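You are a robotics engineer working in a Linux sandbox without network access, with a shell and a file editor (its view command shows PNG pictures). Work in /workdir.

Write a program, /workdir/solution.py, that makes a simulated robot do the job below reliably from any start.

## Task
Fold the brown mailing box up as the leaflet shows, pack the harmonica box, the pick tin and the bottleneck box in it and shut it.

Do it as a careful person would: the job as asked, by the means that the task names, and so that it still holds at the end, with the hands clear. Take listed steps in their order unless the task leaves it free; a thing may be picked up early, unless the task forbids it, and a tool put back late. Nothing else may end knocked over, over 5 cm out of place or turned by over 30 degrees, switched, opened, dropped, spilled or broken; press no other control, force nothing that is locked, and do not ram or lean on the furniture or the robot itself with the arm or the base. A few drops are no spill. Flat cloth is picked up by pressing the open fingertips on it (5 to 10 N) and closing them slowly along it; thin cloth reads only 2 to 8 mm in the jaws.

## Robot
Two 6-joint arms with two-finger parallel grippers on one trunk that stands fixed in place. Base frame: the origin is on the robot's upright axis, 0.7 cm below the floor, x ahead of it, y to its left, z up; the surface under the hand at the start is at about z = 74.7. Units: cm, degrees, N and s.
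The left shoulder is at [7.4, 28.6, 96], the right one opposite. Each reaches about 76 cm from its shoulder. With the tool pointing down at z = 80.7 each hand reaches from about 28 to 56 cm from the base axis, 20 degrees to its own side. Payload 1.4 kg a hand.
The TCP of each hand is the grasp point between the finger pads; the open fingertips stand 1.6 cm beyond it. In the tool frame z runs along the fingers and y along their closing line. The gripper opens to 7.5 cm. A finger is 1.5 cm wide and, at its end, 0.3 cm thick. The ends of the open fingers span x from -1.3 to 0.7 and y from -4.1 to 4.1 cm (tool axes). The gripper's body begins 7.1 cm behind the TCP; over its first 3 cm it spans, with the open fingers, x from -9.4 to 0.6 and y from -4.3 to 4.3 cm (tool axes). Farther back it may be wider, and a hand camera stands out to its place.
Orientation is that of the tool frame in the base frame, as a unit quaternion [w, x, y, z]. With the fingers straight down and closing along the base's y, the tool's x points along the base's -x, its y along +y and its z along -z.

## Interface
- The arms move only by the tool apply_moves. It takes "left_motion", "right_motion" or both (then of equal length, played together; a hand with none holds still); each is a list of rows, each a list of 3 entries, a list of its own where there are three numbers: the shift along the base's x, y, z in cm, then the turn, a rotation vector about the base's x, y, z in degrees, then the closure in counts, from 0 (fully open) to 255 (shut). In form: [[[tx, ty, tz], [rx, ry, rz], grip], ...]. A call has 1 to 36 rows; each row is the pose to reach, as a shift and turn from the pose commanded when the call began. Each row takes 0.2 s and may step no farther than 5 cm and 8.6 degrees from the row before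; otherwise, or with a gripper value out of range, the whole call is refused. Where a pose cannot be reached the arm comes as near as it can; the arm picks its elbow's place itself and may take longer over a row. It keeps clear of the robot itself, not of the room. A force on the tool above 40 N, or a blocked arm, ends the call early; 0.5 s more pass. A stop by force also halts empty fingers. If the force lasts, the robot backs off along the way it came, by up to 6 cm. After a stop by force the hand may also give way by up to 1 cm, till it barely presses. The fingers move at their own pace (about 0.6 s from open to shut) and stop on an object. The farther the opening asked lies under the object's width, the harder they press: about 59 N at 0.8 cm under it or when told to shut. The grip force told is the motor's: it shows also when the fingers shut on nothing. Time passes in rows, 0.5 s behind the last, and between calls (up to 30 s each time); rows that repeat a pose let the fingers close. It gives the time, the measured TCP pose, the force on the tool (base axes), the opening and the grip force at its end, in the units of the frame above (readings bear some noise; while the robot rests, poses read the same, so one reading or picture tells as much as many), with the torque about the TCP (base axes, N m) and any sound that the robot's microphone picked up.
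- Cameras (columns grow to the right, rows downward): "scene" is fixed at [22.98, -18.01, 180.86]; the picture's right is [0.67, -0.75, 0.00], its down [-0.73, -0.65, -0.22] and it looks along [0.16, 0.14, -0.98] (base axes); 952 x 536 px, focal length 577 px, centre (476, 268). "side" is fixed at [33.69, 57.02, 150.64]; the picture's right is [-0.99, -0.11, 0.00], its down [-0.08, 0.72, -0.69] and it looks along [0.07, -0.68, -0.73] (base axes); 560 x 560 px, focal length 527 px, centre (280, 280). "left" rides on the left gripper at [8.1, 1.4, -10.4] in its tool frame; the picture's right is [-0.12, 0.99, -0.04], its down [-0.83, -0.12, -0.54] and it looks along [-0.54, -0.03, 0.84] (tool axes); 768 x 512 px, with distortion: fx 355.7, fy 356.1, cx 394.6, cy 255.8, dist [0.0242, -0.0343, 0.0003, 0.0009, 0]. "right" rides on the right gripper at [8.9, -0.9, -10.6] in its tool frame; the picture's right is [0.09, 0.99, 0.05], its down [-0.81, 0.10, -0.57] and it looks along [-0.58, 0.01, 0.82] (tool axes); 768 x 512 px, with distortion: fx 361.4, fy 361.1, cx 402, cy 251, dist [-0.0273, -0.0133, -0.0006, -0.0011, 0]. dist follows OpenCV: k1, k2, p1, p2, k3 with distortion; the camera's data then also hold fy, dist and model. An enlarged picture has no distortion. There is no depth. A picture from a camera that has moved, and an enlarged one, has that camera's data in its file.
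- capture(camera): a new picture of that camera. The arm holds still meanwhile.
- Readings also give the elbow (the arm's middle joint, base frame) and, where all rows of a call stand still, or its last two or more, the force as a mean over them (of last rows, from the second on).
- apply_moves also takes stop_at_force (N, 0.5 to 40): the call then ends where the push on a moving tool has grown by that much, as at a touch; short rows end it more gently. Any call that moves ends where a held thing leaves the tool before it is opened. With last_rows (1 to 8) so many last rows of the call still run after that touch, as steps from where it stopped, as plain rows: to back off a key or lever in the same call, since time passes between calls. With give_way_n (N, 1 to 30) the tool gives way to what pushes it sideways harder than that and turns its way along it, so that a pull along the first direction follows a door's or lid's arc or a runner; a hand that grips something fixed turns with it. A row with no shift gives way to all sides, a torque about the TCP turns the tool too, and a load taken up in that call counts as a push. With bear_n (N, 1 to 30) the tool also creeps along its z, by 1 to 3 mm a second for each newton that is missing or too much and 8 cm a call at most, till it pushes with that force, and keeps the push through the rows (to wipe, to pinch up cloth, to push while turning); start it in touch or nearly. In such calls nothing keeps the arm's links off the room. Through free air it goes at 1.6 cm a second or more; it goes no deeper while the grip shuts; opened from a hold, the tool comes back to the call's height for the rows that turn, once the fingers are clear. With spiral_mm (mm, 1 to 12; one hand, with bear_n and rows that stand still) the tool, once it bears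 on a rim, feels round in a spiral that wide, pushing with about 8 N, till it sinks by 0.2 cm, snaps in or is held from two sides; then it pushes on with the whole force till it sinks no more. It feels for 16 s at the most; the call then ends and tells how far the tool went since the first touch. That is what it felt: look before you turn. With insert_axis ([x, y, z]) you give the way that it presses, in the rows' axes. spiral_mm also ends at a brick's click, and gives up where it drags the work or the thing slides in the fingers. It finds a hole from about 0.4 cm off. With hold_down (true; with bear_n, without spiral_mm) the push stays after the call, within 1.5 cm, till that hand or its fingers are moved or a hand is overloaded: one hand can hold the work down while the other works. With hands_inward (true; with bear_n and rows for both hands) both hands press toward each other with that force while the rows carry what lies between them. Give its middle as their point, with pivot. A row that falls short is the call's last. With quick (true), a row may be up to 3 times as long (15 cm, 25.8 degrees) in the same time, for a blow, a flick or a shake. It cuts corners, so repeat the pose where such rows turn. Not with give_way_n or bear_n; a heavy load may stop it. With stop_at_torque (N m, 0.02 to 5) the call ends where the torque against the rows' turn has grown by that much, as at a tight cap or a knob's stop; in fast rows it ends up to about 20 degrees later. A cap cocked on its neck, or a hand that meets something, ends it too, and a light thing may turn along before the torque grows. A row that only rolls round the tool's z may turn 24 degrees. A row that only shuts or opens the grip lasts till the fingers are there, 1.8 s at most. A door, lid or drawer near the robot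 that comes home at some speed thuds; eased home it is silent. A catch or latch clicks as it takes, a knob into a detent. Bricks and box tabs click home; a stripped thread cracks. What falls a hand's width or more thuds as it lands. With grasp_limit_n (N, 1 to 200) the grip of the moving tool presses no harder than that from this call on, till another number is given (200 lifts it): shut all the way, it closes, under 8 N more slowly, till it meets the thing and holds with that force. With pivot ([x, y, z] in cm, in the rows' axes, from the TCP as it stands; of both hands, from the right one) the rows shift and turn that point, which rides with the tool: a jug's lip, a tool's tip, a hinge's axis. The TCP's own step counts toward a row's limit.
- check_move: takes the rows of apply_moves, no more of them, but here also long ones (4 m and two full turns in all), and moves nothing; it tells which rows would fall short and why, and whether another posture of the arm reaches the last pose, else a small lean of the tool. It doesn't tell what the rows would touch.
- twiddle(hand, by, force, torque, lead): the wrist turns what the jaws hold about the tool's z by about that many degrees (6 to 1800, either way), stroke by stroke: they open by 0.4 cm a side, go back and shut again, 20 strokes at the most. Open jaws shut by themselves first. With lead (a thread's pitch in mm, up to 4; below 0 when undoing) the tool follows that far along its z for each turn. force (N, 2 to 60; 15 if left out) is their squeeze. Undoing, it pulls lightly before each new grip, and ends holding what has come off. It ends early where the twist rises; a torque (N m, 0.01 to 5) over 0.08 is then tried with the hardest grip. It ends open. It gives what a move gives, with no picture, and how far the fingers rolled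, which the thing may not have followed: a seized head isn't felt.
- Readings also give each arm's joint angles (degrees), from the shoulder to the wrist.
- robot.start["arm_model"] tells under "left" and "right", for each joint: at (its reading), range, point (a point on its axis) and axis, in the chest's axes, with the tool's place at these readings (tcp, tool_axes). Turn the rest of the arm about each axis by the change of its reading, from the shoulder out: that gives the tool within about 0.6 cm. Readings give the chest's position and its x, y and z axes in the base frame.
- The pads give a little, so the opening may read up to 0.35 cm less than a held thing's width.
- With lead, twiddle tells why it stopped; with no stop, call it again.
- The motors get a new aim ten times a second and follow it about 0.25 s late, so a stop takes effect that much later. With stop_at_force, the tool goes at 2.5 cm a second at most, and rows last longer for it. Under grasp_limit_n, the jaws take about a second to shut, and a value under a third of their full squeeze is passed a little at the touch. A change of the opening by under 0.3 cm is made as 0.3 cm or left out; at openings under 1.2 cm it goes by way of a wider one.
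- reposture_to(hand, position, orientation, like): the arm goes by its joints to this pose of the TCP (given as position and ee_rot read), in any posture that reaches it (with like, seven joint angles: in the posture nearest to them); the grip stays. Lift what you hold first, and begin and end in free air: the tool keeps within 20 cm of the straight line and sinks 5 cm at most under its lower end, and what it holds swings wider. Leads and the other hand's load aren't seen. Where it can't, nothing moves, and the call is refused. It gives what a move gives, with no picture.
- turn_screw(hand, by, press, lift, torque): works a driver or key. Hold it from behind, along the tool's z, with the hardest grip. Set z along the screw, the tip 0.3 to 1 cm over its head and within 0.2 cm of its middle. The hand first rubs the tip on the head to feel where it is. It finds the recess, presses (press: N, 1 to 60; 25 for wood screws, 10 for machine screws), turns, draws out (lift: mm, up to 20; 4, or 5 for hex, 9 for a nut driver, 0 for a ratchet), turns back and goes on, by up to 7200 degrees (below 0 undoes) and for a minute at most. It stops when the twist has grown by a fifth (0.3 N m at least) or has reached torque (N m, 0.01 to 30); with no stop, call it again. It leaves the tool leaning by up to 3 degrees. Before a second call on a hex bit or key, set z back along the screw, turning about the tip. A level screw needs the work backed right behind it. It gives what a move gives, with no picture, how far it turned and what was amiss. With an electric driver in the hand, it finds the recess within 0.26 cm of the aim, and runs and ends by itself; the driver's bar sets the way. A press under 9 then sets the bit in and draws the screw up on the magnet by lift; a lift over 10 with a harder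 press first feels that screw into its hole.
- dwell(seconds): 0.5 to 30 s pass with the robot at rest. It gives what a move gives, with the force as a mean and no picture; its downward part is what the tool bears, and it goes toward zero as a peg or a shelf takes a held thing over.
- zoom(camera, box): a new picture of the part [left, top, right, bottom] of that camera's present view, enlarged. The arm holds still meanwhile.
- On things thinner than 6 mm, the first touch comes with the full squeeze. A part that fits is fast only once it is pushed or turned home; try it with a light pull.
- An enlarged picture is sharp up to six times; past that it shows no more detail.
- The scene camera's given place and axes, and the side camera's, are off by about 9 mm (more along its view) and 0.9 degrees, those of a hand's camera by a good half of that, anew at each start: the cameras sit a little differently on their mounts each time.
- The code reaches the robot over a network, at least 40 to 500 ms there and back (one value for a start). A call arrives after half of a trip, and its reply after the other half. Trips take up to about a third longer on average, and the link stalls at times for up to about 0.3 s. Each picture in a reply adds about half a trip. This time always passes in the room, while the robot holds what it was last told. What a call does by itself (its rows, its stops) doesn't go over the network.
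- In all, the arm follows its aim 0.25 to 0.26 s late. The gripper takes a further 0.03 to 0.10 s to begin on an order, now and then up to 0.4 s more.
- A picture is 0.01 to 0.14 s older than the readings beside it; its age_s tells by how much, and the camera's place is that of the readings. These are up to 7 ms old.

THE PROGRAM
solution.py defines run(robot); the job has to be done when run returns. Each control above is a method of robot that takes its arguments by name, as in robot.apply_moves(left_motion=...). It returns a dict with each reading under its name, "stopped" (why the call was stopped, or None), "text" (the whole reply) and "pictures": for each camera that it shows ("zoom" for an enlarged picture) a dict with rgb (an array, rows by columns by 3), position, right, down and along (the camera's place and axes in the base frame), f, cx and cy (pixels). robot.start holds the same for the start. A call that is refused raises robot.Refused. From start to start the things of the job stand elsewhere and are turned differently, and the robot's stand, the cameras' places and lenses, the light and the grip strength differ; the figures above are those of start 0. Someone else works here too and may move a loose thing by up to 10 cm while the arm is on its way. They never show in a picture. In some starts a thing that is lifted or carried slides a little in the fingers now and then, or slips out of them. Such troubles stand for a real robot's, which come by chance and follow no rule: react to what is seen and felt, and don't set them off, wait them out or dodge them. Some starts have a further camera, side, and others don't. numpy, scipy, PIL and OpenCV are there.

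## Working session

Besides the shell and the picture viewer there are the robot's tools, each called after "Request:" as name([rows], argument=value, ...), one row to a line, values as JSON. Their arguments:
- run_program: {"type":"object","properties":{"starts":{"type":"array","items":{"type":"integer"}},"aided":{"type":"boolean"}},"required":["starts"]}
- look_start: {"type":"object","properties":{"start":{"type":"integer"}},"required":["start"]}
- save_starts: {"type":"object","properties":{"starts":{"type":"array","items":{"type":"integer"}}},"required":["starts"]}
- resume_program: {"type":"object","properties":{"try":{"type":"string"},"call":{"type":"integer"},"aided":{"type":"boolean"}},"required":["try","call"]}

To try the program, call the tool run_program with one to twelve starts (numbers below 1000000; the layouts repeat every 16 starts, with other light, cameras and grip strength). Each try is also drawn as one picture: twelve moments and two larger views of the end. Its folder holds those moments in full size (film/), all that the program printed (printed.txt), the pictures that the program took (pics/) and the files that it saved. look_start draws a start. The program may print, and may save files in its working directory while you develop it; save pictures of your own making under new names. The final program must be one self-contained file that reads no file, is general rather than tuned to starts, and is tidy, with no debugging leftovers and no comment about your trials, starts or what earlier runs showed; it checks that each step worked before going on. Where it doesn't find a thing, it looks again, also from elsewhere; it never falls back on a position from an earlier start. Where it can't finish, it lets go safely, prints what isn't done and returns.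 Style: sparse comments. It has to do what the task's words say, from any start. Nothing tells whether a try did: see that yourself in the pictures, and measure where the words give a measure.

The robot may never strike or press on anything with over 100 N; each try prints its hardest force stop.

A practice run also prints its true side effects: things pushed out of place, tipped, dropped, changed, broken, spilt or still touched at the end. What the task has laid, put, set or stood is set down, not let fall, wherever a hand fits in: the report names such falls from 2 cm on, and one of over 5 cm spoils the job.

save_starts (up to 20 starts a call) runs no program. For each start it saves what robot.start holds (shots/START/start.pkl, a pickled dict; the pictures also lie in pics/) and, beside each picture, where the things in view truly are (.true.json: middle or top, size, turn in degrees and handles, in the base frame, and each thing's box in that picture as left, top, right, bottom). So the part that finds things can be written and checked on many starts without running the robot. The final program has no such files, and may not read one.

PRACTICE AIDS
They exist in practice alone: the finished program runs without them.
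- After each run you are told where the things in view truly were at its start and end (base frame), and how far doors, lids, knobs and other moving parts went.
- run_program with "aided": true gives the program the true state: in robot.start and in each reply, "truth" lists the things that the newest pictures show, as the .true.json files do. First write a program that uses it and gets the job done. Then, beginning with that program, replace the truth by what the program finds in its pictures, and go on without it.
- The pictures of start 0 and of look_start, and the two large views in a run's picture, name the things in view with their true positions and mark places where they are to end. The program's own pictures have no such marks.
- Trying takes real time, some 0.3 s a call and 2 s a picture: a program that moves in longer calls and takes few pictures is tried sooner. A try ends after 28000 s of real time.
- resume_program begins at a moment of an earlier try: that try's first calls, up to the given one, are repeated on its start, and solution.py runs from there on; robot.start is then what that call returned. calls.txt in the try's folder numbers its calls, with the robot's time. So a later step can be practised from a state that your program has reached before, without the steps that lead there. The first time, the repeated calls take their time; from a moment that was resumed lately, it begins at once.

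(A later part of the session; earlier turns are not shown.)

```bash
cd /workdir && cat src/model.py src/belief.py src/rig.py
```

```text
# ---------------------------------------------------------------- the blank
# Blank frame: origin under the middle of the floor, x across, y toward the lid, z up.

HALF_CARD = 0.15
STATE, PLACE = ['x', 'y', 'z', 'yaw', 'tip'], ['x', 'y', 'yaw']


class Panel:
    def __init__(self, name, parent, hinge, outward, outline):
        self.name, self.parent = name, parent
        self.hinge = V(*hinge, HALF_CARD)
        self.axis = np.cross(V(*outward, 0), EZ)
        poly = np.array(outline, float)
        self.outline = poly if cv2.contourArea(np.float32(poly), True) > 0 else poly[::-1]
        out, along = (poly - hinge) @ outward, (poly - hinge) @ self.axis[:2]
        self.reach = out.max()
        self.crease = pose(self.hinge + self.axis * along[out > self.reach - 0.01].mean(), frame(-EZ, -self.axis))
        self.beside = Prism(poly).beside

    def bent(self, angle):
        turn = rot(self.axis, angle)
        return pose(self.hinge - turn @ self.hinge, turn)


def mirrored(half):
    return half + [(-x, y) for x, y in half[::-1]]


def make_panels():
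    panels = [
        Panel('floor', None, (0, 0), (1, 0), mirrored([(8.65, -9.15), (8.65, 9.15)])),
        Panel('front', 'floor', (0, -9.15), (0, -1), mirrored([(8.79, -9.15), (8.79, -14.27), (8.39, -14.27)])),
        Panel('top', 'front', (0, -14.27), (0, -1), mirrored([(8.39, -14.27), (8.39, -14.92)])),
        Panel('inner', 'top', (0, -14.92), (0, -1),
              mirrored([(8.39, -14.92), (8.1, -19.8), (6.52, -19.8), (6.32, -20.1), (3.2, -20.1), (3.0, -19.8)])),
        Panel('back', 'floor', (0, 9.15), (0, 1), mirrored([(8.67, 9.15), (8.67, 14.27), (8.25, 14.27)])),
        Panel('lid', 'back', (0, 14.27), (0, 1), mirrored([(8.25, 14.27), (8.25, 31.56)])),
        Panel('flap', 'lid', (0, 31.56), (0, 1), mirrored([(7.72, 31.56), (6.5, 35.83)]))]
    for s, tag in ((1, '+'), (-1, '-')):
        def on_side(points):
            return [(s * x, y) for x, y in points]
        panels += [
            Panel('side' + tag, 'floor', (s * 8.65, 0), (s, 0),
                  on_side([(8.65, -8.85), (13.76, -8.85), (13.76, 8.85), (8.65, 8.85)])),
            Panel('front ear' + tag, 'side' + tag, (0, -8.85), (0, -1),
                  on_side([(8.98, -8.85), (13.6, -8.85), (13.6, -12.8), (12.6, -14.77), (8.98, -14.77)])),
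            Panel('back ear' + tag, 'side' + tag, (0, 8.85), (0, 1),
                  on_side([(8.98, 8.85), (13.6, 8.85), (13.6, 12.65), (12.6, 14.65), (8.98, 14.65)])),
            Panel('wing' + tag, 'lid', (s * 8.25, 0), (s, 0),
                  on_side([(8.25, 14.89), (9.05, 15.05), (9.9, 15.63), (10.78, 16.62), (11.68, 17.95),
                           (12.5, 19.57), (12.5, 29.2), (8.25, 30.94)]))]
    return {p.name: p for p in panels}


PANELS = make_panels()
NAMES = list(PANELS)
KEYS = STATE + NAMES[1:]


def lineage(name):
    return [] if name == 'floor' else [name] + lineage(PANELS[name].parent)


def make_edge_samples(spacing=0.6):
    """Points on the panels' borders: panel, place, outward direction, and the crease they lie on (0: a cut edge)."""
    rows = []
    slots = [np.array([(a, -8.71), (a, -8.22), (a + 3.66, -8.22), (a + 3.66, -8.71)]) for a in (-6.6, 2.94)]
    for i, panel in enumerate(PANELS.values()):
        joined = [p for p in PANELS.values() if p.parent and panel.name in (p.name, p.parent)]
        for poly in [panel.outline] + (slots if i == 0 else []):
            for a, b in zip(poly, np.roll(poly, -1, 0)):
                length = np.linalg.norm(b - a)
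                if length < 0.6:
                    continue
                t = (b - a) / length
                crease = [NAMES.index(p.name) for p in joined
                          if max(abs(np.cross(p.axis, V(*e, 0) - p.hinge)[2]) for e in (a, b)) < 0.02]
                n = max(1, round(length / spacing))
                rows += [(i, *(a + (b - a) * (k + 0.5) / n), t[1], -t[0], max(crease + [0])) for k in range(n)]
    rows = np.array(rows)
    flat = np.zeros((len(rows), 1))
    return (rows[:, 0].astype(int), np.hstack([rows[:, 1:3], flat + HALF_CARD]),
            np.hstack([rows[:, 3:5], flat]), rows[:, 5].astype(int))


EDGE_PANEL, EDGE_POINT, EDGE_OUT, EDGE_CREASE = make_edge_samples()
MOVED_BY = np.array([[h in lineage(n) for h in NAMES[1:]] for n in NAMES])


class Box(dict):
    """The blank's place on the table, how far it is tipped over its back crease, and the angle of each crease."""

    def __init__(self, *args, **values):
        super().__init__({k: 0.0 for k in KEYS})
        self.update(*args, **values)

    def but(self, changes):
        return Box({**self, **changes})

    @property
    def T(self):
        return pose((self['x'], self['y'], self['z']), rot(EZ, self['yaw']))

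    def at(self, x, y, z):
        return (self.T @ V(x, y, z, 1))[:3]

    def frames(self, T=None):
        """Where each panel's part of the flat blank has gone."""
        out = {'floor': (self.T if T is None else T) @ PANELS['back'].bent(-self['tip'])}
        for name in NAMES[1:]:
            out[name] = out[PANELS[name].parent] @ PANELS[name].bent(self[name])
        return out

    def crease(self, name):
        """In the blank's frame: x along the crease, y outward and z downward as seen from the panel it hangs on."""
        return self.frames(np.eye(4))[PANELS[name].parent] @ PANELS[name].crease

    def outline(self):
        """Points on the panels' borders, in the blank's frame."""
        return moved(np.array(list(self.frames(np.eye(4)).values()))[EDGE_PANEL], EDGE_POINT[:, None])[EDGE_CREASE <= EDGE_PANEL, 0][::3]

    def edges(self, eye, flat_creases=False):
        """The border samples that show from `eye`: index, place, direction, outward direction, face normal."""
        frames = self.frames()
        ts, Rs = split(np.array(list(frames.values()))[EDGE_PANEL])
        P = np.einsum('nij,nj->ni', Rs, EDGE_POINT) + ts
        out = np.einsum('nij,nj->ni', Rs, EDGE_OUT)
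        facing = np.sign(((eye - P) * Rs[:, :, 2]).sum(1))
        face = Rs[:, :, 2] * facing[:, None]
        bend = np.array([0.0] + [self[n] for n in NAMES[1:]])[EDGE_CREASE] * facing
        P = P + HALF_CARD * (face - out * np.tan(np.radians(np.clip(bend, 0, 130)) / 2)[:, None])
        shows = (EDGE_CREASE == 0) | (np.abs(bend) > 35) | (EDGE_CREASE == EDGE_PANEL) & flat_creases
        for i, name in enumerate(NAMES):
            t, R = split(frames[name])
            a, b = (P - t) @ R - V(0, 0, HALF_CARD), (eye - t) @ R - V(0, 0, HALF_CARD)
            for level in (HALF_CARD - 0.02, 0.02 - HALF_CARD):
                u = (level - a[:, 2]) / (b[2] - a[:, 2] + 1e-9)
                hit = a[:, :2] + u[:, None] * (b - a)[:, :2]
                inside = PANELS[name].beside(hit) < 0.05
                shows &= ~(inside & (u * np.linalg.norm(b - a, axis=1) > 0.1) & (u < 1) & (EDGE_PANEL != i))
        k = np.flatnonzero(shows)
        return k, P[k], np.cross(Rs[k, :, 2], out[k]), out[k], face[k]

    def jacobian(self, k, P):
        J = np.zeros((len(P), 3, len(KEYS)))
        J[:, :, :3] = np.eye(3)
        J[:, :, 3] = np.radians(np.cross(EZ, P - self.at(0, 0, 0)))
        J[:, :, 4] = np.radians(np.cross(-self.T[:3, 0], P - self.at(*PANELS['back'].hinge)))
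        frames = self.frames()
        for j, name in enumerate(NAMES[1:]):
            t, R = split(frames[name])
            m = MOVED_BY[EDGE_PANEL[k], j]
            J[m, :, len(STATE) + j] = np.radians(np.cross(R @ PANELS[name].axis, P[m] - t - R @ PANELS[name].hinge))
        return J

    def distances(self, P, T=None):
        """About how far points are from each panel."""
        out = {}
        for name, F in self.frames(T).items():
            p = (P - F[:3, 3]) @ F[:3, :3]
            out[name] = np.hypot(np.maximum(PANELS[name].beside(p), 0), p[..., 2] - HALF_CARD) - HALF_CARD
        return out


class Fit:
    """Fits the box and the camera's shift to a view's edges; they are `mean` + `basis` @ x, with x of spread 1."""

    def __init__(self, view, mean, basis):
        rng = np.random.default_rng(0)
        self.x = np.zeros(basis.shape[1])
        for width, starts in ((1.0, 70), (1.0, 15), (0.5, 6), (0.2, 3), (0.05, 1), (0.0, 1)):
            self.put(view, mean + basis @ self.x)
            lines = EdgeLines(view, self.box, basis, width)
            blurs = [lines.spread * b for b in (0.7, 0.5, 0.35, 0.35, 0.25, 0.18, 0.12, 0.08, 0.05, 0.05)]
            runs = [settle(lines, rng.normal(size=len(self.x)) * width * (j > 1), -self.x,
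                           blurs[(0, 5, 2)[min(j, 2)]:]) for j in range(starts)]
            step, self.H, like, self.score = max(runs, key=lambda r: r[3])
            self.x = self.x + step
        self.put(view, mean + basis @ self.x)
        cut = lines.weight * (EDGE_CREASE[lines.k] == 0)
        self.support = float(cut @ like / (cut.sum() + 1e-6))
        self.good = self.support > (0.3 if self.score > 0 else SEEN) and cut @ like > 15

    def put(self, view, values):
        self.box = Box(zip(KEYS, values))
        view.place(values[len(KEYS):])


class Belief:
    """A Kalman estimate of the box, of both arms' errors and of where the cameras truly sit."""

    def __init__(self):
        mount, stand = np.r_[[0.4] * 3, [0.4] * 3], np.r_[[1.0] * 3, [0.9] * 3]
        parts = {'box': (0, np.full(len(KEYS), 0.1)), 'left arm': (ARM_ERROR, ARM_DOUBT), 'right arm': (ARM_ERROR, ARM_DOUBT),
                 'left': (0, mount), 'right': (0, mount), 'scene': (0, stand), 'side': (0, stand)}
        ends = np.cumsum([len(doubt) for _, doubt in parts.values()])
        self.part = {name: slice(end - len(parts[name][1]), end) for name, end in zip(parts, ends)}
        self.x = np.concatenate([mean + 0 * doubt for mean, doubt in parts.values()])
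        self.C = np.diag(np.concatenate([doubt for _, doubt in parts.values()]) ** 2)
        self.locked = set()

    @property
    def box(self):
        return Box(zip(KEYS, self.x))

    def expect(self, key, value, doubt):
        i = KEYS.index(key)
        self.C[i, :] = self.C[:, i] = 0
        self.x[i], self.C[i, i] = value, doubt ** 2

    def lock(self, angles):
        self.locked.update(angles)
        for name, angle in angles.items():
            self.expect(name, angle, 0.3)

    def loosen(self, keys, doubt):
        for i in map(KEYS.index, set(keys) - self.locked):
            self.C[i, i] += doubt ** 2

    def loosen_folds(self, doubt):
        self.loosen([key for key in KEYS[4:] if abs(self.box[key]) > 5], doubt)

    def distrust(self, arm):
        part = self.part[arm.name + ' arm']
        self.C[part, part] += np.diag(ARM_DOUBT ** 2)

    def measure(self, A, values, noise):
        gain = self.C @ A.T @ np.linalg.inv(A @ self.C @ A.T + noise ** 2 * np.eye(len(A)))
        self.x += gain @ (values - A @ self.x)
        self.C -= gain @ A @ self.C

    def prior(self, view):
        """Mean and basis of the box and the view's shift, and how the whole estimate follows them."""
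        M = np.vstack([np.eye(len(self.x))[self.part['box']], view.terms])
        cov = M @ self.C @ M.T
        cov[-6:, -6:] += view.scatter
        basis = np.linalg.cholesky(cov + 1e-8 * np.eye(len(cov)))
        return M @ self.x, basis, np.linalg.solve(basis, M @ self.C).T

    def absorb(self, view):
        mean, basis, follow = self.prior(view)
        fit = Fit(view, mean, basis)
        if fit.good:
            self.x += follow @ fit.x
            self.C -= follow @ (np.eye(len(mean)) - np.linalg.inv(fit.H)) @ follow.T
        view.place((mean + basis @ fit.x * fit.good)[len(KEYS):])
        return fit

    def weigh(self, views, guesses, least=SEEN):
        """Takes in views under the guess that explains them best. A guess is its odds and {key: (value, doubt)}.

        Tells the largest share of the box's edges that one of the views bears out; up to `least` nothing is taken in.
        """
        outcomes = []
        for odds, guess in guesses:
            belief = copy.deepcopy(self)
            for key, (value, doubt) in guess.items():
                belief.expect(key, value, doubt)
            fits = [belief.absorb(view) for view in views]
            outcomes.append((odds + sum(fit.score for fit in fits), belief, fits))
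        _, best, fits = max(outcomes, key=lambda outcome: outcome[0])
        support = max(fit.support * fit.good for fit in fits)
        if support > least:
            self.x[:], self.C = best.x, best.C
        return support


# ---------------------------------------------------------------- the robot

def find_fingertip(view, tip, R, y):
    """The picture point of the fingertip's corner that is expected at `y` along the closing line, or None."""
    centre = view.project(tip + R @ V(0.55, y, 0))
    up = unit(centre - view.project(tip + R @ V(0.6, y + 0.05 * np.sign(y), -1)))
    right, k, step = V(-up[1], up[0]), view.f[0] / np.linalg.norm(tip - view.p), 0.02
    a, b = np.arange(-1.8, 1.8, step), np.arange(1.8, -3, -step)
    red = view.sample(view.rgb, centre + k * (a[None, :, None] * right + b[:, None, None] * up)).max(2)
    dark = cv2.threshold(red, 0, 1, cv2.THRESH_BINARY_INV + cv2.THRESH_OTSU)[1]
    dark = cv2.morphologyEx(dark, cv2.MORPH_OPEN, np.ones((11, 7), np.uint8))
    count, labels, stats, _ = cv2.connectedComponentsWithStats(dark)
    if count < 2:
        return None
    i = 1 + np.argmax(stats[1:, cv2.CC_STAT_AREA])
    finger, top = labels == i, stats[i, cv2.CC_STAT_TOP]
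    if not 3 < top < len(b) - 55 or finger[top + 10].sum() * step > 0.75 or finger[top + 50].sum() * step > 1.6:
        return None
    return centre + k * ((a[0] + np.flatnonzero(finger[top + 4]).mean() * step) * right + (b[top] + step / 2) * up)


class Rig:
    clicks = 0

    def __init__(self, robot):
        self.robot = robot
        self.left, self.right = self.arms = [Arm(name, robot.start) for name in ('left', 'right')]
        self.fixed = {name: View(pic) for name, pic in robot.start['pictures'].items() if name in ('scene', 'side')}
        self.belief = Belief()
        for arm in self.arms:
            arm.error = self.belief.x[self.belief.part[arm.name + ' arm']]

    @property
    def box(self):
        return self.belief.box

    @property
    def holder(self):
        return self.left.holding or self.right.holding

    def other(self, arm):
        return self.right if arm is self.left else self.left

    def call(self, control, **arguments):
        reply = getattr(self.robot, control)(**arguments)
        self.clicks += len(re.findall('heard:.*click', reply['text']))
        if 'left_position' in reply:
            for arm in self.arms:
                arm.read(reply)
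        return reply

    def move(self, arm, path, step=3.0, turn=7.0, rest=0, resumes=4, **options):
        """Takes a hand through waypoints (pose, opening, push); what is left out or None stays."""
        now, rows = (arm.aim, arm.wanted_opening, arm.push), []
        for waypoint in path:
            goal = [old if new is None else new for new, old in itertools.zip_longest(waypoint, now)]
            shift = between(now[0], goal[0])
            asked = between(*(Posture(arm.side, T).pushing(push) for T, _, push in (now, goal)))
            count = int(max(norm(shift[3:]) / step, norm(shift[:3]) / turn, norm(asked[3:]) / 4.4, norm(asked[:3]) / 8,
                            norm((goal[2] - now[2])[:3]) / (4 if now[2].any() else 2), 0.1) + 0.99)
            rows += [(nudged(now[0], shift * u), goal[1], now[2] + (goal[2] - now[2]) * u) for u in np.arange(1, count + 1) / count]
            now = goal
        rows += rows[-1:] * rest
        return all(self.play(arm, rows[i:i + 36], options, resumes) for i in range(0, len(rows), 36))

    def play(self, arm, rows, options, resumes):
        wanted = [arm.as_read(T, push) for T, _, push in rows]
        poses = [Posture(arm.side, T).pushing(row[2]) for T, row in zip(wanted, rows)]
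        motion = [[((T - arm.sent) @ V(*-TIP, 1))[:3].tolist(), rotvec((T @ inv(arm.sent))[:3, :3]).tolist(),
                   int(np.clip(round(255 * (1 - row[1] / FULL_OPENING)), 0, 255))] for T, row in zip(poses, rows)]
        reply = self.call('apply_moves', **{arm.name + '_motion': motion}, **options)
        short = re.search(r'row (\d+):.*?short by ([\d.]+) cm and ([\d.]+)', reply['text'])
        before, last = arm.sent, int(short.group(1)) - 1 if short else -1
        arm.wanted, (_, arm.wanted_opening, arm.push), arm.sent = wanted[last], rows[last], poses[last]
        if reply['stopped']:
            other = self.other(arm)
            held, push = other.aim, other.push
            for each in self.arms:
                each.wanted, each.sent, each.push, each.astray = each.reading, each.reading, NO_PUSH, True
            if not (resumes and re.search(r'left the tool|\(%s hand\)' % other.name, reply['text'])):
                return False
            row = re.search(r'stopped in row (\d+)', reply['text'])
            return ((not push.any() or self.go(other, held, None, push))
                    and self.move(arm, rows[int(row.group(1)) - 1 if row else -1:], resumes=resumes - 1, **options))
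        if short:
            back = between(poses[last], ([before] + poses)[last])
            back *= min(1, (float(short.group(2)) + float(short.group(3)) / 5) / (norm(back[3:]) + norm(back[:3]) / 5 + 0.01))
            arm.wanted, arm.sent, arm.astray = nudged(arm.wanted, back), nudged(arm.sent, back), True
        return norm(rows[last][0] - rows[-1][0]) < 0.5

    def go(self, arm, T=None, opening=None, push=None, **options):
        return self.move(arm, [(T, opening, push)], **options)

    def hold(self, seconds=8):
        self.call('dwell', seconds=seconds)

    def regain(self, arm):
        """After a stop the commanded pose is only roughly known; in free air this sets it anew."""
        if arm.astray:
            p, R = split(arm.sent @ pose(-TIP))
            try:
                self.call('reposture_to', hand=arm.name, position=p.tolist(),
                          orientation=np.roll(Rotation.from_matrix(R).as_quat(), 1).tolist())
                arm.astray = False
            except self.robot.Refused:
                pass

    def home_in(self, arm, T, within=0.15, tries=2):
        """Makes up for the joints' friction till the hand is where it should be."""
        for _ in range(tries):
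            miss = T[:3, 3] - arm.tip
            if norm(miss) > within:
                self.go(arm, pose(miss * min(1, 1.5 / norm(miss))) @ arm.aim)

    def view(self, camera, centre=None, size=None):
        """A new picture, enlarged to `size` cm around `centre` if that is given, placed by the present estimate."""
        arm = {'left': self.left, 'right': self.right}.get(camera)
        if centre is None:
            view = View(self.call('capture', camera=camera)['pictures'][camera])
        else:
            whole = self.view(camera) if arm else self.fixed[camera]
            if not arm:
                whole.place(self.belief.x[self.belief.part[camera]].copy())
            half = min(whole.f[0] * size / 2 / np.linalg.norm(centre - whole.p), whole.h / 2 - 1)
            middle = np.clip(whole.project(centre), half, V(whole.w, whole.h) - half)
            part = [int(v) for v in (*(middle - half), *(middle + half))]
            view = View(self.call('zoom', camera=camera, box=part)['pictures']['zoom'])
        return self.placed(view, camera)

    def placed(self, view, camera):
        arm = {'left': self.left, 'right': self.right}.get(camera)
        part = self.belief.part
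        view.terms = np.zeros((6, len(self.belief.x)))
        if arm:
            posture = Posture(arm.side, arm.reading)
            J = posture.joint_effects() * JOINT_SCATTER
            view.pivot, view.scatter = posture.tip, J @ J.T + np.diag(np.repeat([0.1, 0.04], 3) ** 2)
            view.terms[:, part[camera + ' arm']] = posture.error_terms(arm.push)
            view.terms[:, part[camera]] = np.kron(np.eye(2), posture.R)
        else:
            view.terms[:, part[camera]] = np.eye(6)
            view.scatter = np.diag(np.repeat([0.015, 0.03], 3) ** 2)
        view.place(view.terms @ self.belief.x)
        for each in self.arms:
            T = each.pose
            for piece in hand_pieces(each.opening, each.camera)[:6 if each is arm else None]:
                view.hide(moved(T, piece), 0.25 if each is arm else 0.6)
            for a, b, radius in Posture(each.side, T).links() if each is not arm else []:
                view.hide(np.linspace(a, b, 6), radius + 0.5)
        return view

    def sight_fingers(self, arm):
        """Learns from the fingertips in a hand's picture how its camera sits on the hand."""
        view = self.view(arm.name, arm.tip, 10)
        view.place(np.zeros(6))
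        ys = [0.0] if arm.opening < 0.3 else [s * (arm.opening / 2 + 0.12) for s in (1, -1)]
        tip, R = split(arm.reading)
        found = [find_fingertip(view, tip, R, y) for y in ys]
        if any(uv is None for uv in found):
            return False
        corners = moved(arm.reading, np.array([(0.55, y, 0) for y in ys]))
        expected = view.project(corners)
        A = np.zeros((expected.size, len(self.belief.x)))
        for j, nudge in enumerate(np.kron(np.eye(2), R).T):
            view.place(0.05 * nudge)
            A[:, self.belief.part[arm.name].start + j] = (view.project(corners) - expected).ravel() / 0.05
        self.belief.measure(A, (np.array(found) - expected).ravel(), 0.003 * view.f[0])
        return True
```

```bash
cd /workdir && cat src/find.py src/plan.py
```

```text
# ---------------------------------------------------------------- finding things

def level_grid(xs, ys, cell):
    return np.stack(np.meshgrid(np.arange(*xs, cell), np.arange(*ys, cell), 0, indexing='ij'), -1)[:, :, 0]


CELL = 0.4
GRID, PATCH = level_grid((0, 96), (-70, 70), CELL), level_grid((-10, 10), (-10, 10), 0.1)


def from_above(view, grid):
    """The view's tones at the grid's points, and which of them it shows."""
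    uv = view.project(grid)
    return view.sample(view.tones, uv), view.shows(uv)


def edge_field(tones):
    """Squared gradients as complex numbers, so that an edge's two senses agree."""
    down, across = np.gradient(tones, axis=(0, 1))
    return ((down + 1j * across) ** 2).sum(-1)


def morphed(image, how, cells):
    return cv2.morphologyEx(np.float32(image), how, cv2.getStructuringElement(cv2.MORPH_ELLIPSE, (2 * cells + 1,) * 2))


def blobs(mask, least):
    """A mask's connected parts, the largest first."""
    _, labels, stats, _ = cv2.connectedComponentsWithStats(np.uint8(mask))
    areas = stats[:, cv2.CC_STAT_AREA]
    return [labels == i for i in np.argsort(-areas) if i and areas[i] >= least]


def like_wood(tones, shows):
    """Where the picture is bright and warm, as the table and the card are."""
    return shows & (tones[..., 0] > np.percentile(tones[shows, 0], 70) - 0.7) & (tones[..., 1] + tones[..., 2] > 0.3)


def border(points, count):
    """Evenly spaced points round the convex hull of these, and the outward directions there."""
    hull = cv2.convexHull(np.float32(points[:, :2]))[:, 0]
    hull = np.vstack([hull, hull[:1]])
    ends = np.r_[0, np.cumsum(norm(np.diff(hull, axis=0), axis=1))]
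    at = np.linspace(0, ends[-1], 2 * count + 1)[1::2]
    side = np.searchsorted(ends, at) - 1
    along = unit(hull[side + 1] - hull[side])
    return hull[side] + (at - ends[side])[:, None] * along, along[:, ::-1] * [1, -1]


def search(view, z, shapes, within):
    """For each shape, given as border points and directions: how well the edges match it at best, and after which shift."""
    tones, shows = from_above(view, GRID + z * EZ)
    edges = edge_field(tones)
    edges *= shows * morphed(like_wood(tones, shows), cv2.MORPH_DILATE, 2) / (cv2.dilate(np.abs(edges), np.ones((5, 5))) + 0.025 ** 2)
    waves = np.stack(np.meshgrid(*map(np.fft.fftfreq, shows.shape), indexing='ij'), -1)
    edges = fft2(edges) * (np.exp(-40 * dot(waves, waves)) - np.exp(-300 * dot(waves, waves)))
    shifts = waves.reshape(-1, 2) * shows.shape * CELL
    for P, along in shapes:
        here, on = (view.on_level(view.project(Q), z) for Q in (P, P + 0.1 * along))
        template, way = np.zeros(shows.shape, complex), (on - here) @ [10j, -10, 0]
        np.add.at(template, tuple((np.rint((here - GRID[0, 0]) / CELL).astype(int)[:, :2] % shows.shape).T), way ** 2 / (abs(way) + 0.01))
        match = ifft2(edges * fft2(template).conj()).real.ravel() * (norm(shifts, axis=1) < within)
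        yield match.max(), shifts[match.argmax()]


class Item:
    """A thing told by its colour. `T` is at the middle of its foot, with x along it."""

    def __init__(self, name, size, colour):
        self.name, self.size, self.colour, self.round = name, V(*size), np.float32([0, *colour]), size[0] == size[1]
        ring = heading(np.arange(0, 360, 30)).T if self.round else itertools.product((-1, 1), repeat=2)
        self.corners = np.array([(x / 2, y / 2, z) for x, y in ring for z in (0, 1)]) * size
        self.coloured = np.maximum(self.corners, V(-99, -99, 0.6 * size[2] * self.round))
        self.T = self.prism = None

    @property
    def place(self):
        return self.T[:3, 3]

    def lay(self, T):
        self.T, self.prism = T, Prism(moved(T, self.corners), T[2, 3] + self.size[2])

    def match(self, view, near, grid, odds=0):
        """The best pose on the grid, after how well (1 at most) edges follow its outline and the colour falls off across them."""
        def at(image, offsets):
            return np.array([np.roll(image, -k, (0, 1)) for k in np.rint(offsets / cell).astype(int)])
        level, cell = near[2] + 0.6 * self.size[2], norm(grid[0, 1] - grid[0, 0])
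        tones, shows = from_above(view, grid * [1, 1, 0] + level * EZ)
        tones = cv2.GaussianBlur(tones, (0, 0), 0.2 / cell)
        likeness, edges = np.where(shows, tones @ self.colour, np.nan), edge_field(tones)
        edges /= np.abs(edges) + (0.09 * cell) ** 2
        best = -np.inf, None
        for yaw in [0] if self.round else np.arange(0, 180, 22.5 * cell):
            P, out = border(view.on_level(view.project(moved(lying(*near, yaw), self.coloured)), level) - near, 32)
            falls = np.tanh((at(likeness, P - 0.45 * out) - at(likeness, P + 0.45 * out)) / 0.2)
            fits = (at(edges, P) * np.complex64(out @ [1, -1j])[:, None, None] ** 2).real * (0.65 + 0.35 * falls)
            scores = cv2.GaussianBlur(np.nansum(fits, 0) / np.maximum(np.isfinite(fits).sum(0), 24), (0, 0), 0.2 / cell)
            i = np.unravel_index(np.argmax(scores + odds), scores.shape)
            best = max(best, ((scores + odds)[i], lying(*grid[i][:2], near[2], yaw)), key=lambda found: found[0])
        return best


VANTAGES = ((0.3, 0, 12), (0.3, 60, 9), (0.7, -50, 7))
UNCHANGED = ((0, {}),)


def roughly(angles, doubt=6):
    return {name: (angle, doubt) for name, angle in angles.items()}


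class Finder(Planner):
    def __init__(self, robot):
        super().__init__(robot)
        self.board = Item('board', (24.8, 14, 0.9), (-0.8, -0.8))
        self.items = [Item('harmonica box', (11, 3.45, 2.5), (-0.3, -1)), Item('pick tin', (5.25, 5.25, 2.2), (1, -0.3)),
                      Item('bottleneck box', (7.2, 3, 3), (-0.6, 1))]
        self.table, self.clutter, self.contents, self.outcomes = None, [], {}, UNCHANGED
        for key, value, doubt in (('x', 38, 20), ('y', 10, 20), ('z', 74.2, 1.2)):
            self.belief.expect(key, value, doubt)

    @property
    def things(self):
        return {**dict(enumerate(self.clutter)), **{item.name: item.prism for item in self.items + [self.board] if item.prism}}

    def survey(self):
        """Finds the blank, learns the arms' and cameras' errors from it, and maps what else is on the table."""
        for arm in self.arms:
            self.park(arm)
        overview = self.view('scene')
        self.find_blank()
        self.map_table(overview)
        for arm in (self.right, self.left):
            for vantage, opening in enumerate((FULL_OPENING, 0, 0)):
                self.overlook(arm, self.box.at(0, 3, 0), vantage, opening)
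                if vantage < 2:
                    self.sight_fingers(arm)
                if not self.look([arm.name]):
                    self.review(arm)
            self.park(arm)
        self.look(self.fixed)
        self.map_table(overview)
        for item in sorted(self.items, key=lambda item: not item.round):
            self.find(item)
        self.find_board(overview)

    def overlook(self, arm, point, vantage, opening=None):
        """Brings a hand's camera over a point, or as near as is easy."""
        slant, roll, height = VANTAGES[vantage]
        out = unit((point - V(6, 30 * arm.side, 0)) * [1, 1, 0])
        shifts = np.array(block(range(-24, 13, 2), range(-20, 21, 4), range(0, 21, 4)))
        poses = pose(point + height * EZ + shifts, np.tile(frame(slant * out - EZ, rot(EZ, roll) @ -out), (len(shifts), 1, 1)))
        hand = hand_at(arm, poses, FULL_OPENING)
        scores = np.min([2 * arm.ease(poses), room(hand, self.box) / 3, self.clear_of_things(hand) / 3], 0)
        self.travel(arm, poses[np.argmax(np.minimum(scores, 1) - norm(shifts, axis=1) / 100)], opening)

    def vantages(self, points, arm=None):
        """Cameras to look with: as things stand, and then after bringing a free hand over each of these points."""
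        yield [*self.fixed, *([arm.name] if arm else [])]
        for vantage, point in itertools.product(range(len(VANTAGES)), points):
            arm = self.left if point[1] > 0 else self.right
            with contextlib.suppress(Mishap):
                self.park(self.other(arm))
                self.overlook(arm, point, vantage)
            yield [*self.fixed, arm.name]

    def whereabouts(self, view, box, turns, within):
        """Where a wide search of a view finds the box, as changes of x, y and yaw, the best first."""
        shapes = [box.but({'yaw': box['yaw'] + turn}).edges(view.p, True)[1:3] for turn in turns]
        scores, shifts = map(np.array, zip(*search(view, box['z'], shapes, within)))
        peaks = (scores >= np.roll(scores, 1)) & (scores >= np.roll(scores, -1))
        return [V(*shifts[i], turns[i]) for i in np.argsort(-scores) if peaks[i]]

    def look(self, cameras, outcomes=UNCHANGED, within=0):
        """Updates the estimate from new pictures, if they bear out one of the outcomes here or `within` so many cm."""
        box = self.box.but({name: angle for name, (angle, _) in outcomes[0][1].items()})
        views = [self.view(camera, *((box.at(0, 6, 2), max(60, 44 + 1.6 * within)) if camera in self.fixed else ()))
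                 for camera in cameras]
        turns, count = (range(-180, 180, 3), 6) if within > 20 else (range(-36, 37, 3), 2)
        places = [(0, {})]
        for view in views[:len(cameras) - (len(cameras) > len(self.fixed))] if within else []:
            for rank, change in enumerate(self.whereabouts(view, box, turns, within)[:count]):
                if norm(change / [1, 1, 3]) < 1.5:
                    break
                places += [(-5 - rank, {key: (box[key] + by, doubt) for key, by, doubt in zip(PLACE, change, (2, 2, 3))})]
        guesses = [(odds + more, {**angles, **place}) for odds, angles in outcomes for more, place in places]
        least = 0 if self.holder else SEEN
        return self.belief.weigh(views, guesses, least) > least

    def find_blank(self):
        if not any(self.look(cameras, within=30) or cameras[-1] not in self.fixed and self.look(cameras[-1:], within=30)
                   for cameras in self.vantages([V(34, y, self.box['z'] + 12) for y in (10, -10)])):
            raise Trouble('the blank is not to be seen')

    def expect(self, angles, *others):
        """Notes what the coming stroke should do to the creases. It may fall short, or end in one of the other ways."""
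        box = self.box
        short = [(odds, roughly({name: box[name] + share * (angle - box[name]) for name, angle in angles.items()}))
                 for share, odds in ((1, 0), (0.7, -3), (0.35, -3), (0, -2))]
        self.outcomes = [(0, roughly(angles, 2))] + short + [(-3, other) for other in others]

    def review(self, arm, slid=0.7):
        """Looks what a stroke has done, and where the box lies now."""
        self.belief.loosen(['x', 'y'], slid)
        self.belief.loosen(['yaw'], 3 * slid)
        self.belief.loosen_folds(1.5)
        if not self.look([*self.fixed, arm.name], self.outcomes, 14):
            raise Mishap('the box is not as expected')
        self.outcomes = UNCHANGED

    def sight_box(self, arm):
        """Takes in a hand's view. While that won't fit, doubts the box's place, then its creases, then the arm."""
        fits = self.look([arm.name])
        for doubt in (lambda: self.review(arm), lambda: self.belief.loosen_folds(3), lambda: self.belief.distrust(arm)):
            if not fits:
                doubt()
                fits = self.look([arm.name])

    def map_table(self, view):
        box = self.box
        view.place(view.terms @ self.belief.x)
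        tones, shows = from_above(view, GRID + box['z'] * EZ)
        wood = blobs(morphed(like_wood(tones, shows), cv2.MORPH_OPEN, 3), 0)[0]
        wood &= np.min(list(box.distances(GRID + box['z'] * EZ).values()), 0) > 1
        self.table = Prism(GRID[wood], box['z'], 0.6)
        darker = (tones < np.median(tones[wood], 0) - V(0.35, 0.2, 0)).all(-1)
        self.clutter = [Prism(GRID[part], box['z'] + 12, 1) for part in blobs(morphed(shows & darker, cv2.MORPH_OPEN, 3), 500)
                        if np.mean(self.table.beside(GRID[part]) < 0) > 0.4]

    def find_board(self, view):
        middle = np.median([item.place for item in self.items], 0)
        self.board.lay(self.board.match(view, V(*middle[:2], self.box['z']), GRID, -norm((GRID - middle)[..., :2], axis=-1) / 40)[1])

    def odds(self):
        """Nought on the grid where a thing can lie, and far less elsewhere."""
        return -9.0 * np.any([GRID[..., 0] < 18] + [prism.beside(GRID) < 1 for prism in self.clutter], 0)

    def ground(self, point):
        """The point of the box's floor, the board or the table at that place."""
        box = self.box
        inside = PANELS['floor'].beside(inv(box.T) @ V(*point, 1)) < 0
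        on_board = not self.board.prism or self.board.prism.beside(point) < 0
        return V(*point[:2], box['z'] + (2 * HALF_CARD if inside else self.board.size[2] * on_board))

    def spot(self, item, near, cameras):
        """Looks for a thing, most of all near that place, and tells whether it was seen."""
        found = []
        for camera in cameras:
            view = self.view(camera, *((near, 70) if camera in self.fixed else ()))
            for name, F in self.box.frames().items():
                if np.prod(moved(inv(F), np.array([view.p, near + EZ]))[:, 2]) < 0:
                    view.hide(moved(F, PANELS[name].outline @ np.eye(2, 3)), 0.3)
            away = norm((GRID - near)[..., :2], axis=-1)
            place = self.ground(item.match(view, self.ground(near), GRID, self.odds() - away / 100)[1][:3, 3])
            score, T = item.match(view, place, PATCH + place)
            score -= norm(place - near) / 200
            slant = (place - view.p)[:2] / (view.p - place - item.size)[2]
            sureness = inv(np.outer(slant, slant) + np.eye(2) * (1 if camera in self.fixed else 0.15))
            found += [(score + 0.2 * (camera not in self.fixed), T, sureness)] if score > 0.54 else []
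        if found:
            best = max(found, key=lambda sighting: sighting[0])[1]
            weights, shifts = zip(*[(W, W @ (T - best)[:2, 3]) for _, T, W in found if norm((T - best)[:3, 3]) < 3])
            item.lay(shifted(*inv(sum(weights)) @ sum(shifts)) @ best)
        return bool(found)

    def find(self, item, arm=None):
        near = next((other.place for other in [item] + self.items if other.T is not None), V(58, -10, self.box['z']))
        if not any(self.spot(item, near, cameras) for cameras in self.vantages([near, self.box.at(0, 0, 3)], arm)):
            raise Trouble('the %s is not to be seen' % item.name)


# ---------------------------------------------------------------- planning

TIP_BALLS, FINGER_BALLS = 12, 52
HOLD = force(-12 * EZ)
FAIR = 0.25
Option = collections.namedtuple('Option', 'score cost stroke arm grip hold')
Stage = collections.namedtuple('Stage', 'T opening angles floor press', defaults=({}, np.eye(4), 0))


def lean(degrees):
    return turned(-EX, degrees)


def spot(out, up, inward=0.0):
    """A hand's frame beside a crease, with the jaws across it and leaning `inward`."""
    return shifted(0, out, -up) @ lean(inward)


def on_flap(angle, radius):
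    """The frame of a hand that holds a flap by its faces, `radius` from the crease."""
    return lean(angle - 90) @ shifted(z=-radius)


def grips(places, tilts, cost):
    """Ways to set the hand in a frame: along its x, tilted about the closing line, either way round."""
    ways = list(itertools.product(places, tilts, (0, 180)))
    return (np.array([shifted(x) @ turned(EY, tilt) @ turned(EZ, flip) for x, tilt, flip in ways]),
            np.array([cost(x, tilt) for x, tilt, _ in ways]))


def pokes():
    """Ways to point shut fingers at a spot from above."""
    tilts = [(0, 0)] + list(itertools.product((20, 38), range(0, 360, 45)))
    Rs = np.array([rot(EZ, way) @ rot(EX, tilt) @ rot(EZ, roll) @ DOWN for tilt, way in tilts for roll in range(0, 360, 45)])
    return pose(R=Rs)


def gap(balls, others):
    (P, r), (Q, s) = balls, others
    Q, s = Q.reshape(-1, 3), np.broadcast_to(s, Q.shape[:-1]).ravel()
    return ((cdist(P.reshape(-1, 3), Q) - s).min(1).reshape(P.shape[:-1]) - r).min(-1)


def hand_at(arm, T, opening):
    balls = hand_balls(opening, arm.camera)
    return moved(T, balls[:, :3]), balls[:, 3]


def nearest(distances, held):
    """The least of these distances; the fingers may touch what is `held`."""
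    for name in distances.keys() & held:
        distances[name][..., :FINGER_BALLS] = np.inf
    return np.min(list(distances.values()), 0)


def room(balls, box, floor=None, held=()):
    """How far balls are from the table and the box. In the blank's frame, if the floor's pose in it is given."""
    P, r = balls
    distances = box.distances(P, floor)
    distances['table'] = P[..., 2] - (box['z'] if floor is None else 0)
    return (nearest(distances, held) - r)[..., TIP_BALLS if held else 0:].min(-1)


class Stroke:
    """A hand's work on the box: its stages in the frame `base`, the grips to choose from and the panels it touches."""

    def __init__(self, base, stages, ways, held, back_off=4.0, helper=None, only=None):
        self.base, self.stages, (self.grips, self.costs) = base, stages, ways
        self.held, self.back_off, self.helper, self.only = held, back_off, helper, only
        first = base @ stages[0].T @ self.grips @ shifted(z=-back_off)
        self.poses = np.stack([first] + [stage.floor @ base @ stage.T @ self.grips for stage in stages], 1)
        self.rooms = self.shuns = None

    def room(self, arm, box):
        if self.rooms is None:
            self.rooms = np.min([room(hand_at(arm, self.poses[:, i], stage.opening), box.but(stage.angles), stage.floor, self.held)
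                                 for i, stage in enumerate(self.stages[:1] + self.stages)], 0)
        return 0.5 + self.rooms


class Planner(Rig):
    """Scores are in cm of clearance, or the like of it; 1 is ample and 0 is none."""

    lid_spread = False

    def clear_of_things(self, balls, held=(), floor=None):
        """How far balls are from the things on the table; the box's contents go with it if its floor is given a pose."""
        P, r = balls
        inside = P if floor is None else moved(self.box.T @ inv(floor), P)
        distances = {name: prism.distance(inside if name in self.contents else P) for name, prism in self.things.items()}
        return (nearest({**distances, 'far': 0 * P[..., 0] + 30}, held) - r).min(-1)

    def scores(self, arm, stroke, box):
        poses = box.T @ stroke.poses
        scores = np.minimum(arm.ease(poses).min(1), 1)
        if scores.max() <= 0:
            return scores
        limits = [scores, stroke.room(arm, box)]
        for i, stage in enumerate(stroke.stages, 1):
            hand = hand_at(arm, poses[:, i], stage.opening)
            limits += [self.clear_of_things(hand, stroke.held, box.T @ stage.floor) / 1.5]
            if stage.press:
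                limits += [arm.ease(Posture(arm.side, poses[:, i]).pushing(force(-stage.press * EZ))),
                           -self.table.beside(hand[0][:, :TIP_BALLS]).max(1) / 2]
        if self.other(arm).holding:
            apart = gap(self.bulk(arm, poses), self.bulk(self.other(arm), self.holder.on(box))).min(1)
            limits += [np.interp(apart, [1, 1.5, 2.7, 5], [0, FAIR / 2, FAIR, 1])]
        if stroke.shuns is not None:
            limits += [(gap(self.bulk(arm, poses[:, -1]), self.bulk(self.other(arm), stroke.shuns)) - 1) / 4]
        return np.min(limits, 0)

    def bulk(self, arm, T=None):
        return arm.bulk(Posture(arm.side, arm.pose if T is None else T))

    def way_cost(self, arm, T):
        return np.abs(Posture(arm.side, T).q - Posture(arm.side, arm.pose).q).max(-1) / 1000

    def options(self, stroke, box):
        """The best grips for a stroke; where it needs a helper, each with the best hold of the other hand."""
        for arm in [arm for arm in self.arms if not arm.holding and stroke.only in (None, arm)]:
            scores = self.scores(arm, stroke, box)
            costs = stroke.costs + self.way_cost(arm, box.T @ stroke.poses[:, 0])
            best = [i for i in np.argsort(costs - scores) if scores[i] > 0]
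            if best and not stroke.helper:
                yield Option(scores[best[0]], costs[best[0]], stroke, arm, stroke.grips[best[0]], None)
            elif best:
                holds, poses, hold_scores, hold_costs = self.holds(self.other(arm), stroke, box)
                helper, radii = self.bulk(self.other(arm), box.T @ poses)
                for i in best[::len(best) // 20 + 1]:
                    worker = self.bulk(arm, box.T @ stroke.poses[i])[0].reshape(poses.shape[1], -1, len(radii), 3)
                    apart = np.min([gap((helper[:, k], radii), (balls, radii)) for k, balls in enumerate(worker)], 0)
                    both = np.minimum(np.minimum(hold_scores, scores[i]), (apart - 1) / 4)
                    j = np.argmax(both - hold_costs - (both <= 0))
                    yield Option(both[j], hold_costs[j] + costs[i], stroke, arm, stroke.grips[i], holds[j])

    def choose(self, strokes, box):
        options = [option for stroke in strokes for option in self.options(stroke, box) if option.score > 0]
        return max(options, key=lambda o: o.score - o.cost - (o.score < FAIR), default=Option(0, 0, None, None, None, None))

    def holds(self, arm, stroke, box):
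        """The ways in which `arm` can steady the box: grips, poses, scores and costs. By default shut fingers press on it."""
        if isinstance(stroke.helper, Stroke):
            ways = stroke.helper
            return ways.grips, ways.poses, self.scores(arm, ways, box), ways.costs + self.way_cost(arm, box.T @ ways.poses[:, 0])
        states = [box.but(stage.angles) for stage in stroke.stages[::-2]]
        points = block((-5.5, 0, 5.5), (-5.5, 0, 6.5), [0.3])
        for name, ys in (('lid', (17, 24)), ('front', [-12])):
            if name in stroke.helper and all(abs(state[n]) < 4 for state in states for n in lineage(name)):
                points += block((-4.5, 4.5), ys, [0.3])
        poses = np.concatenate(np.array([pose(p) for p in points])[:, None] @ pokes())
        scores = np.minimum(arm.ease(Posture(arm.side, box.T @ poses).pushing(HOLD)), arm.ease(box.T @ poses @ shifted(z=-4)))
        keep = np.argsort(-scores)[:max((scores > 0).sum(), 1)]
        poses, scores = poses[keep], np.minimum(scores[keep], 1)
        for state in states:
            scores = np.minimum(scores, room(hand_at(arm, poses, 0), state, np.eye(4), ['floor']) * 1.5)
        stays = np.abs(box.T @ poses - arm.aim).max((1, 2)) < 1
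        stays &= self.way_cost(arm, box.T @ poses) < 0.008
        return poses, poses[:, None], scores, self.way_cost(arm, box.T @ poses) + 0.5 * (1 + poses[:, 2, 2]) + 0.2 * ~stays

    def lid_room(self, T):
        """How far from other things and the robot's shelf the lid would lie, while it is raised and laid on the table."""
        outline = self.box.but({'tip': 0, 'back': 0, 'lid': 0}).outline()
        P = moved(T, outline[outline[:, 1] > 14.7])
        return np.minimum(self.clear_of_things((P, 0)), P[..., 0].min(-1) - 14) if self.lid_spread else np.inf

    def places(self):
        """The poses that the box can be slid to, each with its way there; those first where both hands reach all round it."""
        box = self.box
        here, step = V(*(box[key] for key in PLACE)), V(2, 3, 10)
        low, high = np.int32((V((25, -22, here[2] - 205), (51, 43, here[2] + 205)) - here) / step)
        cells = np.array(sorted(block(*map(range, np.minimum(low, 0), np.maximum(high, 0) + 1)), key=any))
        goals = here + cells * step
        T = pose(goals * [1, 1, 0] + box['z'] * EZ, from_rotvec(goals * EZ))
        outline = moved(T, box.but({'tip': 0, 'back': box['back'] - box['tip'] / 3}).outline())
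        support = self.table.beside(moved(T, np.array(block((-4, 4), (-13, 14), [0]) + [(0, 29, 0)]))).max(1)
        shelf = (outline[..., 0] + 7 * (outline[..., 2] < box['z'] + 2.5)).min(1) - 15
        limits = [self.clear_of_things((outline, 0), floor=T) - 0.3, shelf, 65 - outline[..., 0].max(1), -support]
        good = (limits[0] > 0.5) & (self.lid_room(T) > 1.3)
        for arm in [arm for arm in self.arms if arm.holding]:
            limits += [arm.ease(T @ arm.holding.held) - 0.1]
            good &= (arm.ease(T @ arm.holding.held @ shifted(z=-5)) > 0) & (arm.ease(T @ inv(box.T) @ arm.holding.on(box)) > FAIR)
        free = np.all([limit > min(limit[0] - 0.1, 0) for limit in limits], 0)
        goals, good, tree = goals[free], (good & (np.min(limits, 0) > 0))[free], KDTree(cells[free])
        lengths, before = dijkstra(tree.sparse_distance_matrix(tree, 1.8, output_type='coo_matrix'), indices=0, return_predecessors=True)
        boxes = [box.but(dict(zip(PLACE, goal))) for goal in goals]
        for i in np.argsort(lengths):
            boxes[i].way = boxes[before[i]].way + [boxes[i]] if before[i] >= 0 else []
        off = np.column_stack([goals[:, 0] - 40, goals[:, 1] + 5 * cosd(goals[:, 2]), wrap(goals[:, 2], 180) / 4])
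        return [boxes[i] for i in np.argsort(norm(off, axis=1) + 1.2 * lengths) if good[i] and lengths[i] < np.inf]

    def place_for(self, rate, score):
        """A place for the box that rates well, or None if none beats this score."""
        best = None
        for rank, box in enumerate(self.places()):
            there = rate(box)
            if there > score + 0.05:
                best, score = box, there
            if best and score > max(0.75 - rank / 400, 0.5):
                break
        return best

    def route(self, arm, goal, opening, load=None):
        """Poses on a clear way to `goal`, or None. `load` is what the hand holds, as balls in its frame."""
        def blend(at):
            return np.maximum(1 - np.abs(at[:, None] - np.arange(4)), 0)
        ends, box, rng = np.array([arm.aim, goal]), self.box, np.random.default_rng(0)
        q = Posture(arm.side, ends).q
        shares = np.r_[np.linspace(0, 1, 8, False), np.linspace(1, 2, 26, False), np.linspace(2, 3, 9)]
        seeds = Posture(arm.side, np.array([[shifted(z=max(box['z'] + height - T[2, 3], 0)) @ T for T in ends]
                                            for height in (0, 7, 12, 18, 26, 34)])).q
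        for scatter, count, slack in ((0, 1, 0.1), (10, 6, 0.3), (25, 12, 0.4), (10, 8, 0.5), (20, 12, 0.7), (6, 8, 1.0)):
            vias = np.concatenate([seeds + (k > 0) * scatter * rng.normal(size=seeds.shape) * V(1, 0.5, 0.5, 1, 1, 2)
                                   for k in range(count)])
            knots = np.array([[q[0], *pair, q[1]]
                              for pair in np.clip(vias, [-140, -60, 48, -77, -75, -108], [140, 100, 160, 77, 75, 108])])
            T = hand_pose(arm.side, blend(shares) @ knots)
            hand, bulk = hand_at(arm, T, max(opening, arm.opening)), self.bulk(arm, T)
            parts = [hand, (bulk[0][..., 4:, :], bulk[1][4:])] + ([(moved(T, load[0]), load[1])] if load else [])
            clear = np.min([np.minimum(room(part, box), self.clear_of_things(part)) for part in parts]
                           + [6 * arm.ease(T), gap(bulk, self.bulk(self.other(arm))) - 1.5], 0)
            turn = np.degrees(norm(np.diff(T[..., :3, :3], axis=1), axis=(2, 3)) / 1.414)
            rows = np.cumsum(np.maximum(norm(np.diff(T[..., :3, 3], axis=1), axis=2) / 3.8, turn / 7.2), 1)
            rows = np.pad(rows, ((0, 0), (1, 0)))
            needed = np.minimum(np.minimum(clear[:, :1] + 0.5 * rows, clear[:, -1:] + 0.5 * (rows[:, -1:] - rows)) - 0.4, 2.0)
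            short = np.maximum(needed - clear, 0).max(1)
            ranks = np.argsort(rows[:, -1] + 40 * short)
            i, seeds = ranks[0], knots[ranks[:6], 1:3] if scatter else seeds
            if short[i] < slack:
                return [*hand_pose(arm.side, blend(np.interp(steps(0, rows[i, -1], 1), rows[i], shares)[1:-1]) @ knots[i]), goal]
        return None

    def travel(self, arm, goal, opening=None, load=None):
        opening = arm.wanted_opening if opening is None else opening
        self.let_up(arm)
        way = self.route(arm, goal, opening, load)
        if way is None or gap(self.bulk(arm, goal), self.bulk(self.other(arm))) < 2:
            self.park(self.other(arm))
            way = self.route(arm, goal, opening, load)
        if way is None or not self.move(arm, [(T, opening) for T in way], step=4.4, turn=8):
            raise Mishap('the %s hand found no clear way' % arm.name)
        self.regain(arm)

    def park(self, arm):
        """Takes a free hand to the robot's side, out of the scene camera's sight."""
        if arm.holding:
            return
        self.let_up(arm)
        goals = np.array([lying(6, 30 * arm.side, 99, swing * arm.side) @ pose((25.5, 7 * arm.side, 0), DOWN) for swing in (50, 70, 90)])
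        sight = np.linspace(block((20, 35, 50), (-25, 0, 25), [74]), self.fixed['scene'].p0, 30)
        goal = goals[np.argmax(np.minimum(gap(self.bulk(arm, goals), (sight, 0)), 3))]
        if norm(goal - arm.aim) > 1:
            self.move(arm, [(T,) for T in self.route(arm, goal, arm.opening) or [arm.aim]], step=4.4, turn=8)

    def let_up(self, arm):
        """Takes a hand off the blank that it has been steadying."""
        if arm.push.any():
            self.move(arm, [(None, None, NO_PUSH), (arm.aim @ shifted(z=-4),)])

    def steady(self, arm, hold):
        T = self.box.T @ hold
        if not (arm.push.any() and self.way_cost(arm, T) < 0.008 and norm(T - arm.aim) < 2):
            self.travel(arm, T @ shifted(z=-4), 0)
            if not self.move(arm, [(T @ shifted(z=-1),), (T,), (None, None, HOLD)], step=1.5):
                raise Mishap('the %s hand was stopped' % arm.name)
```

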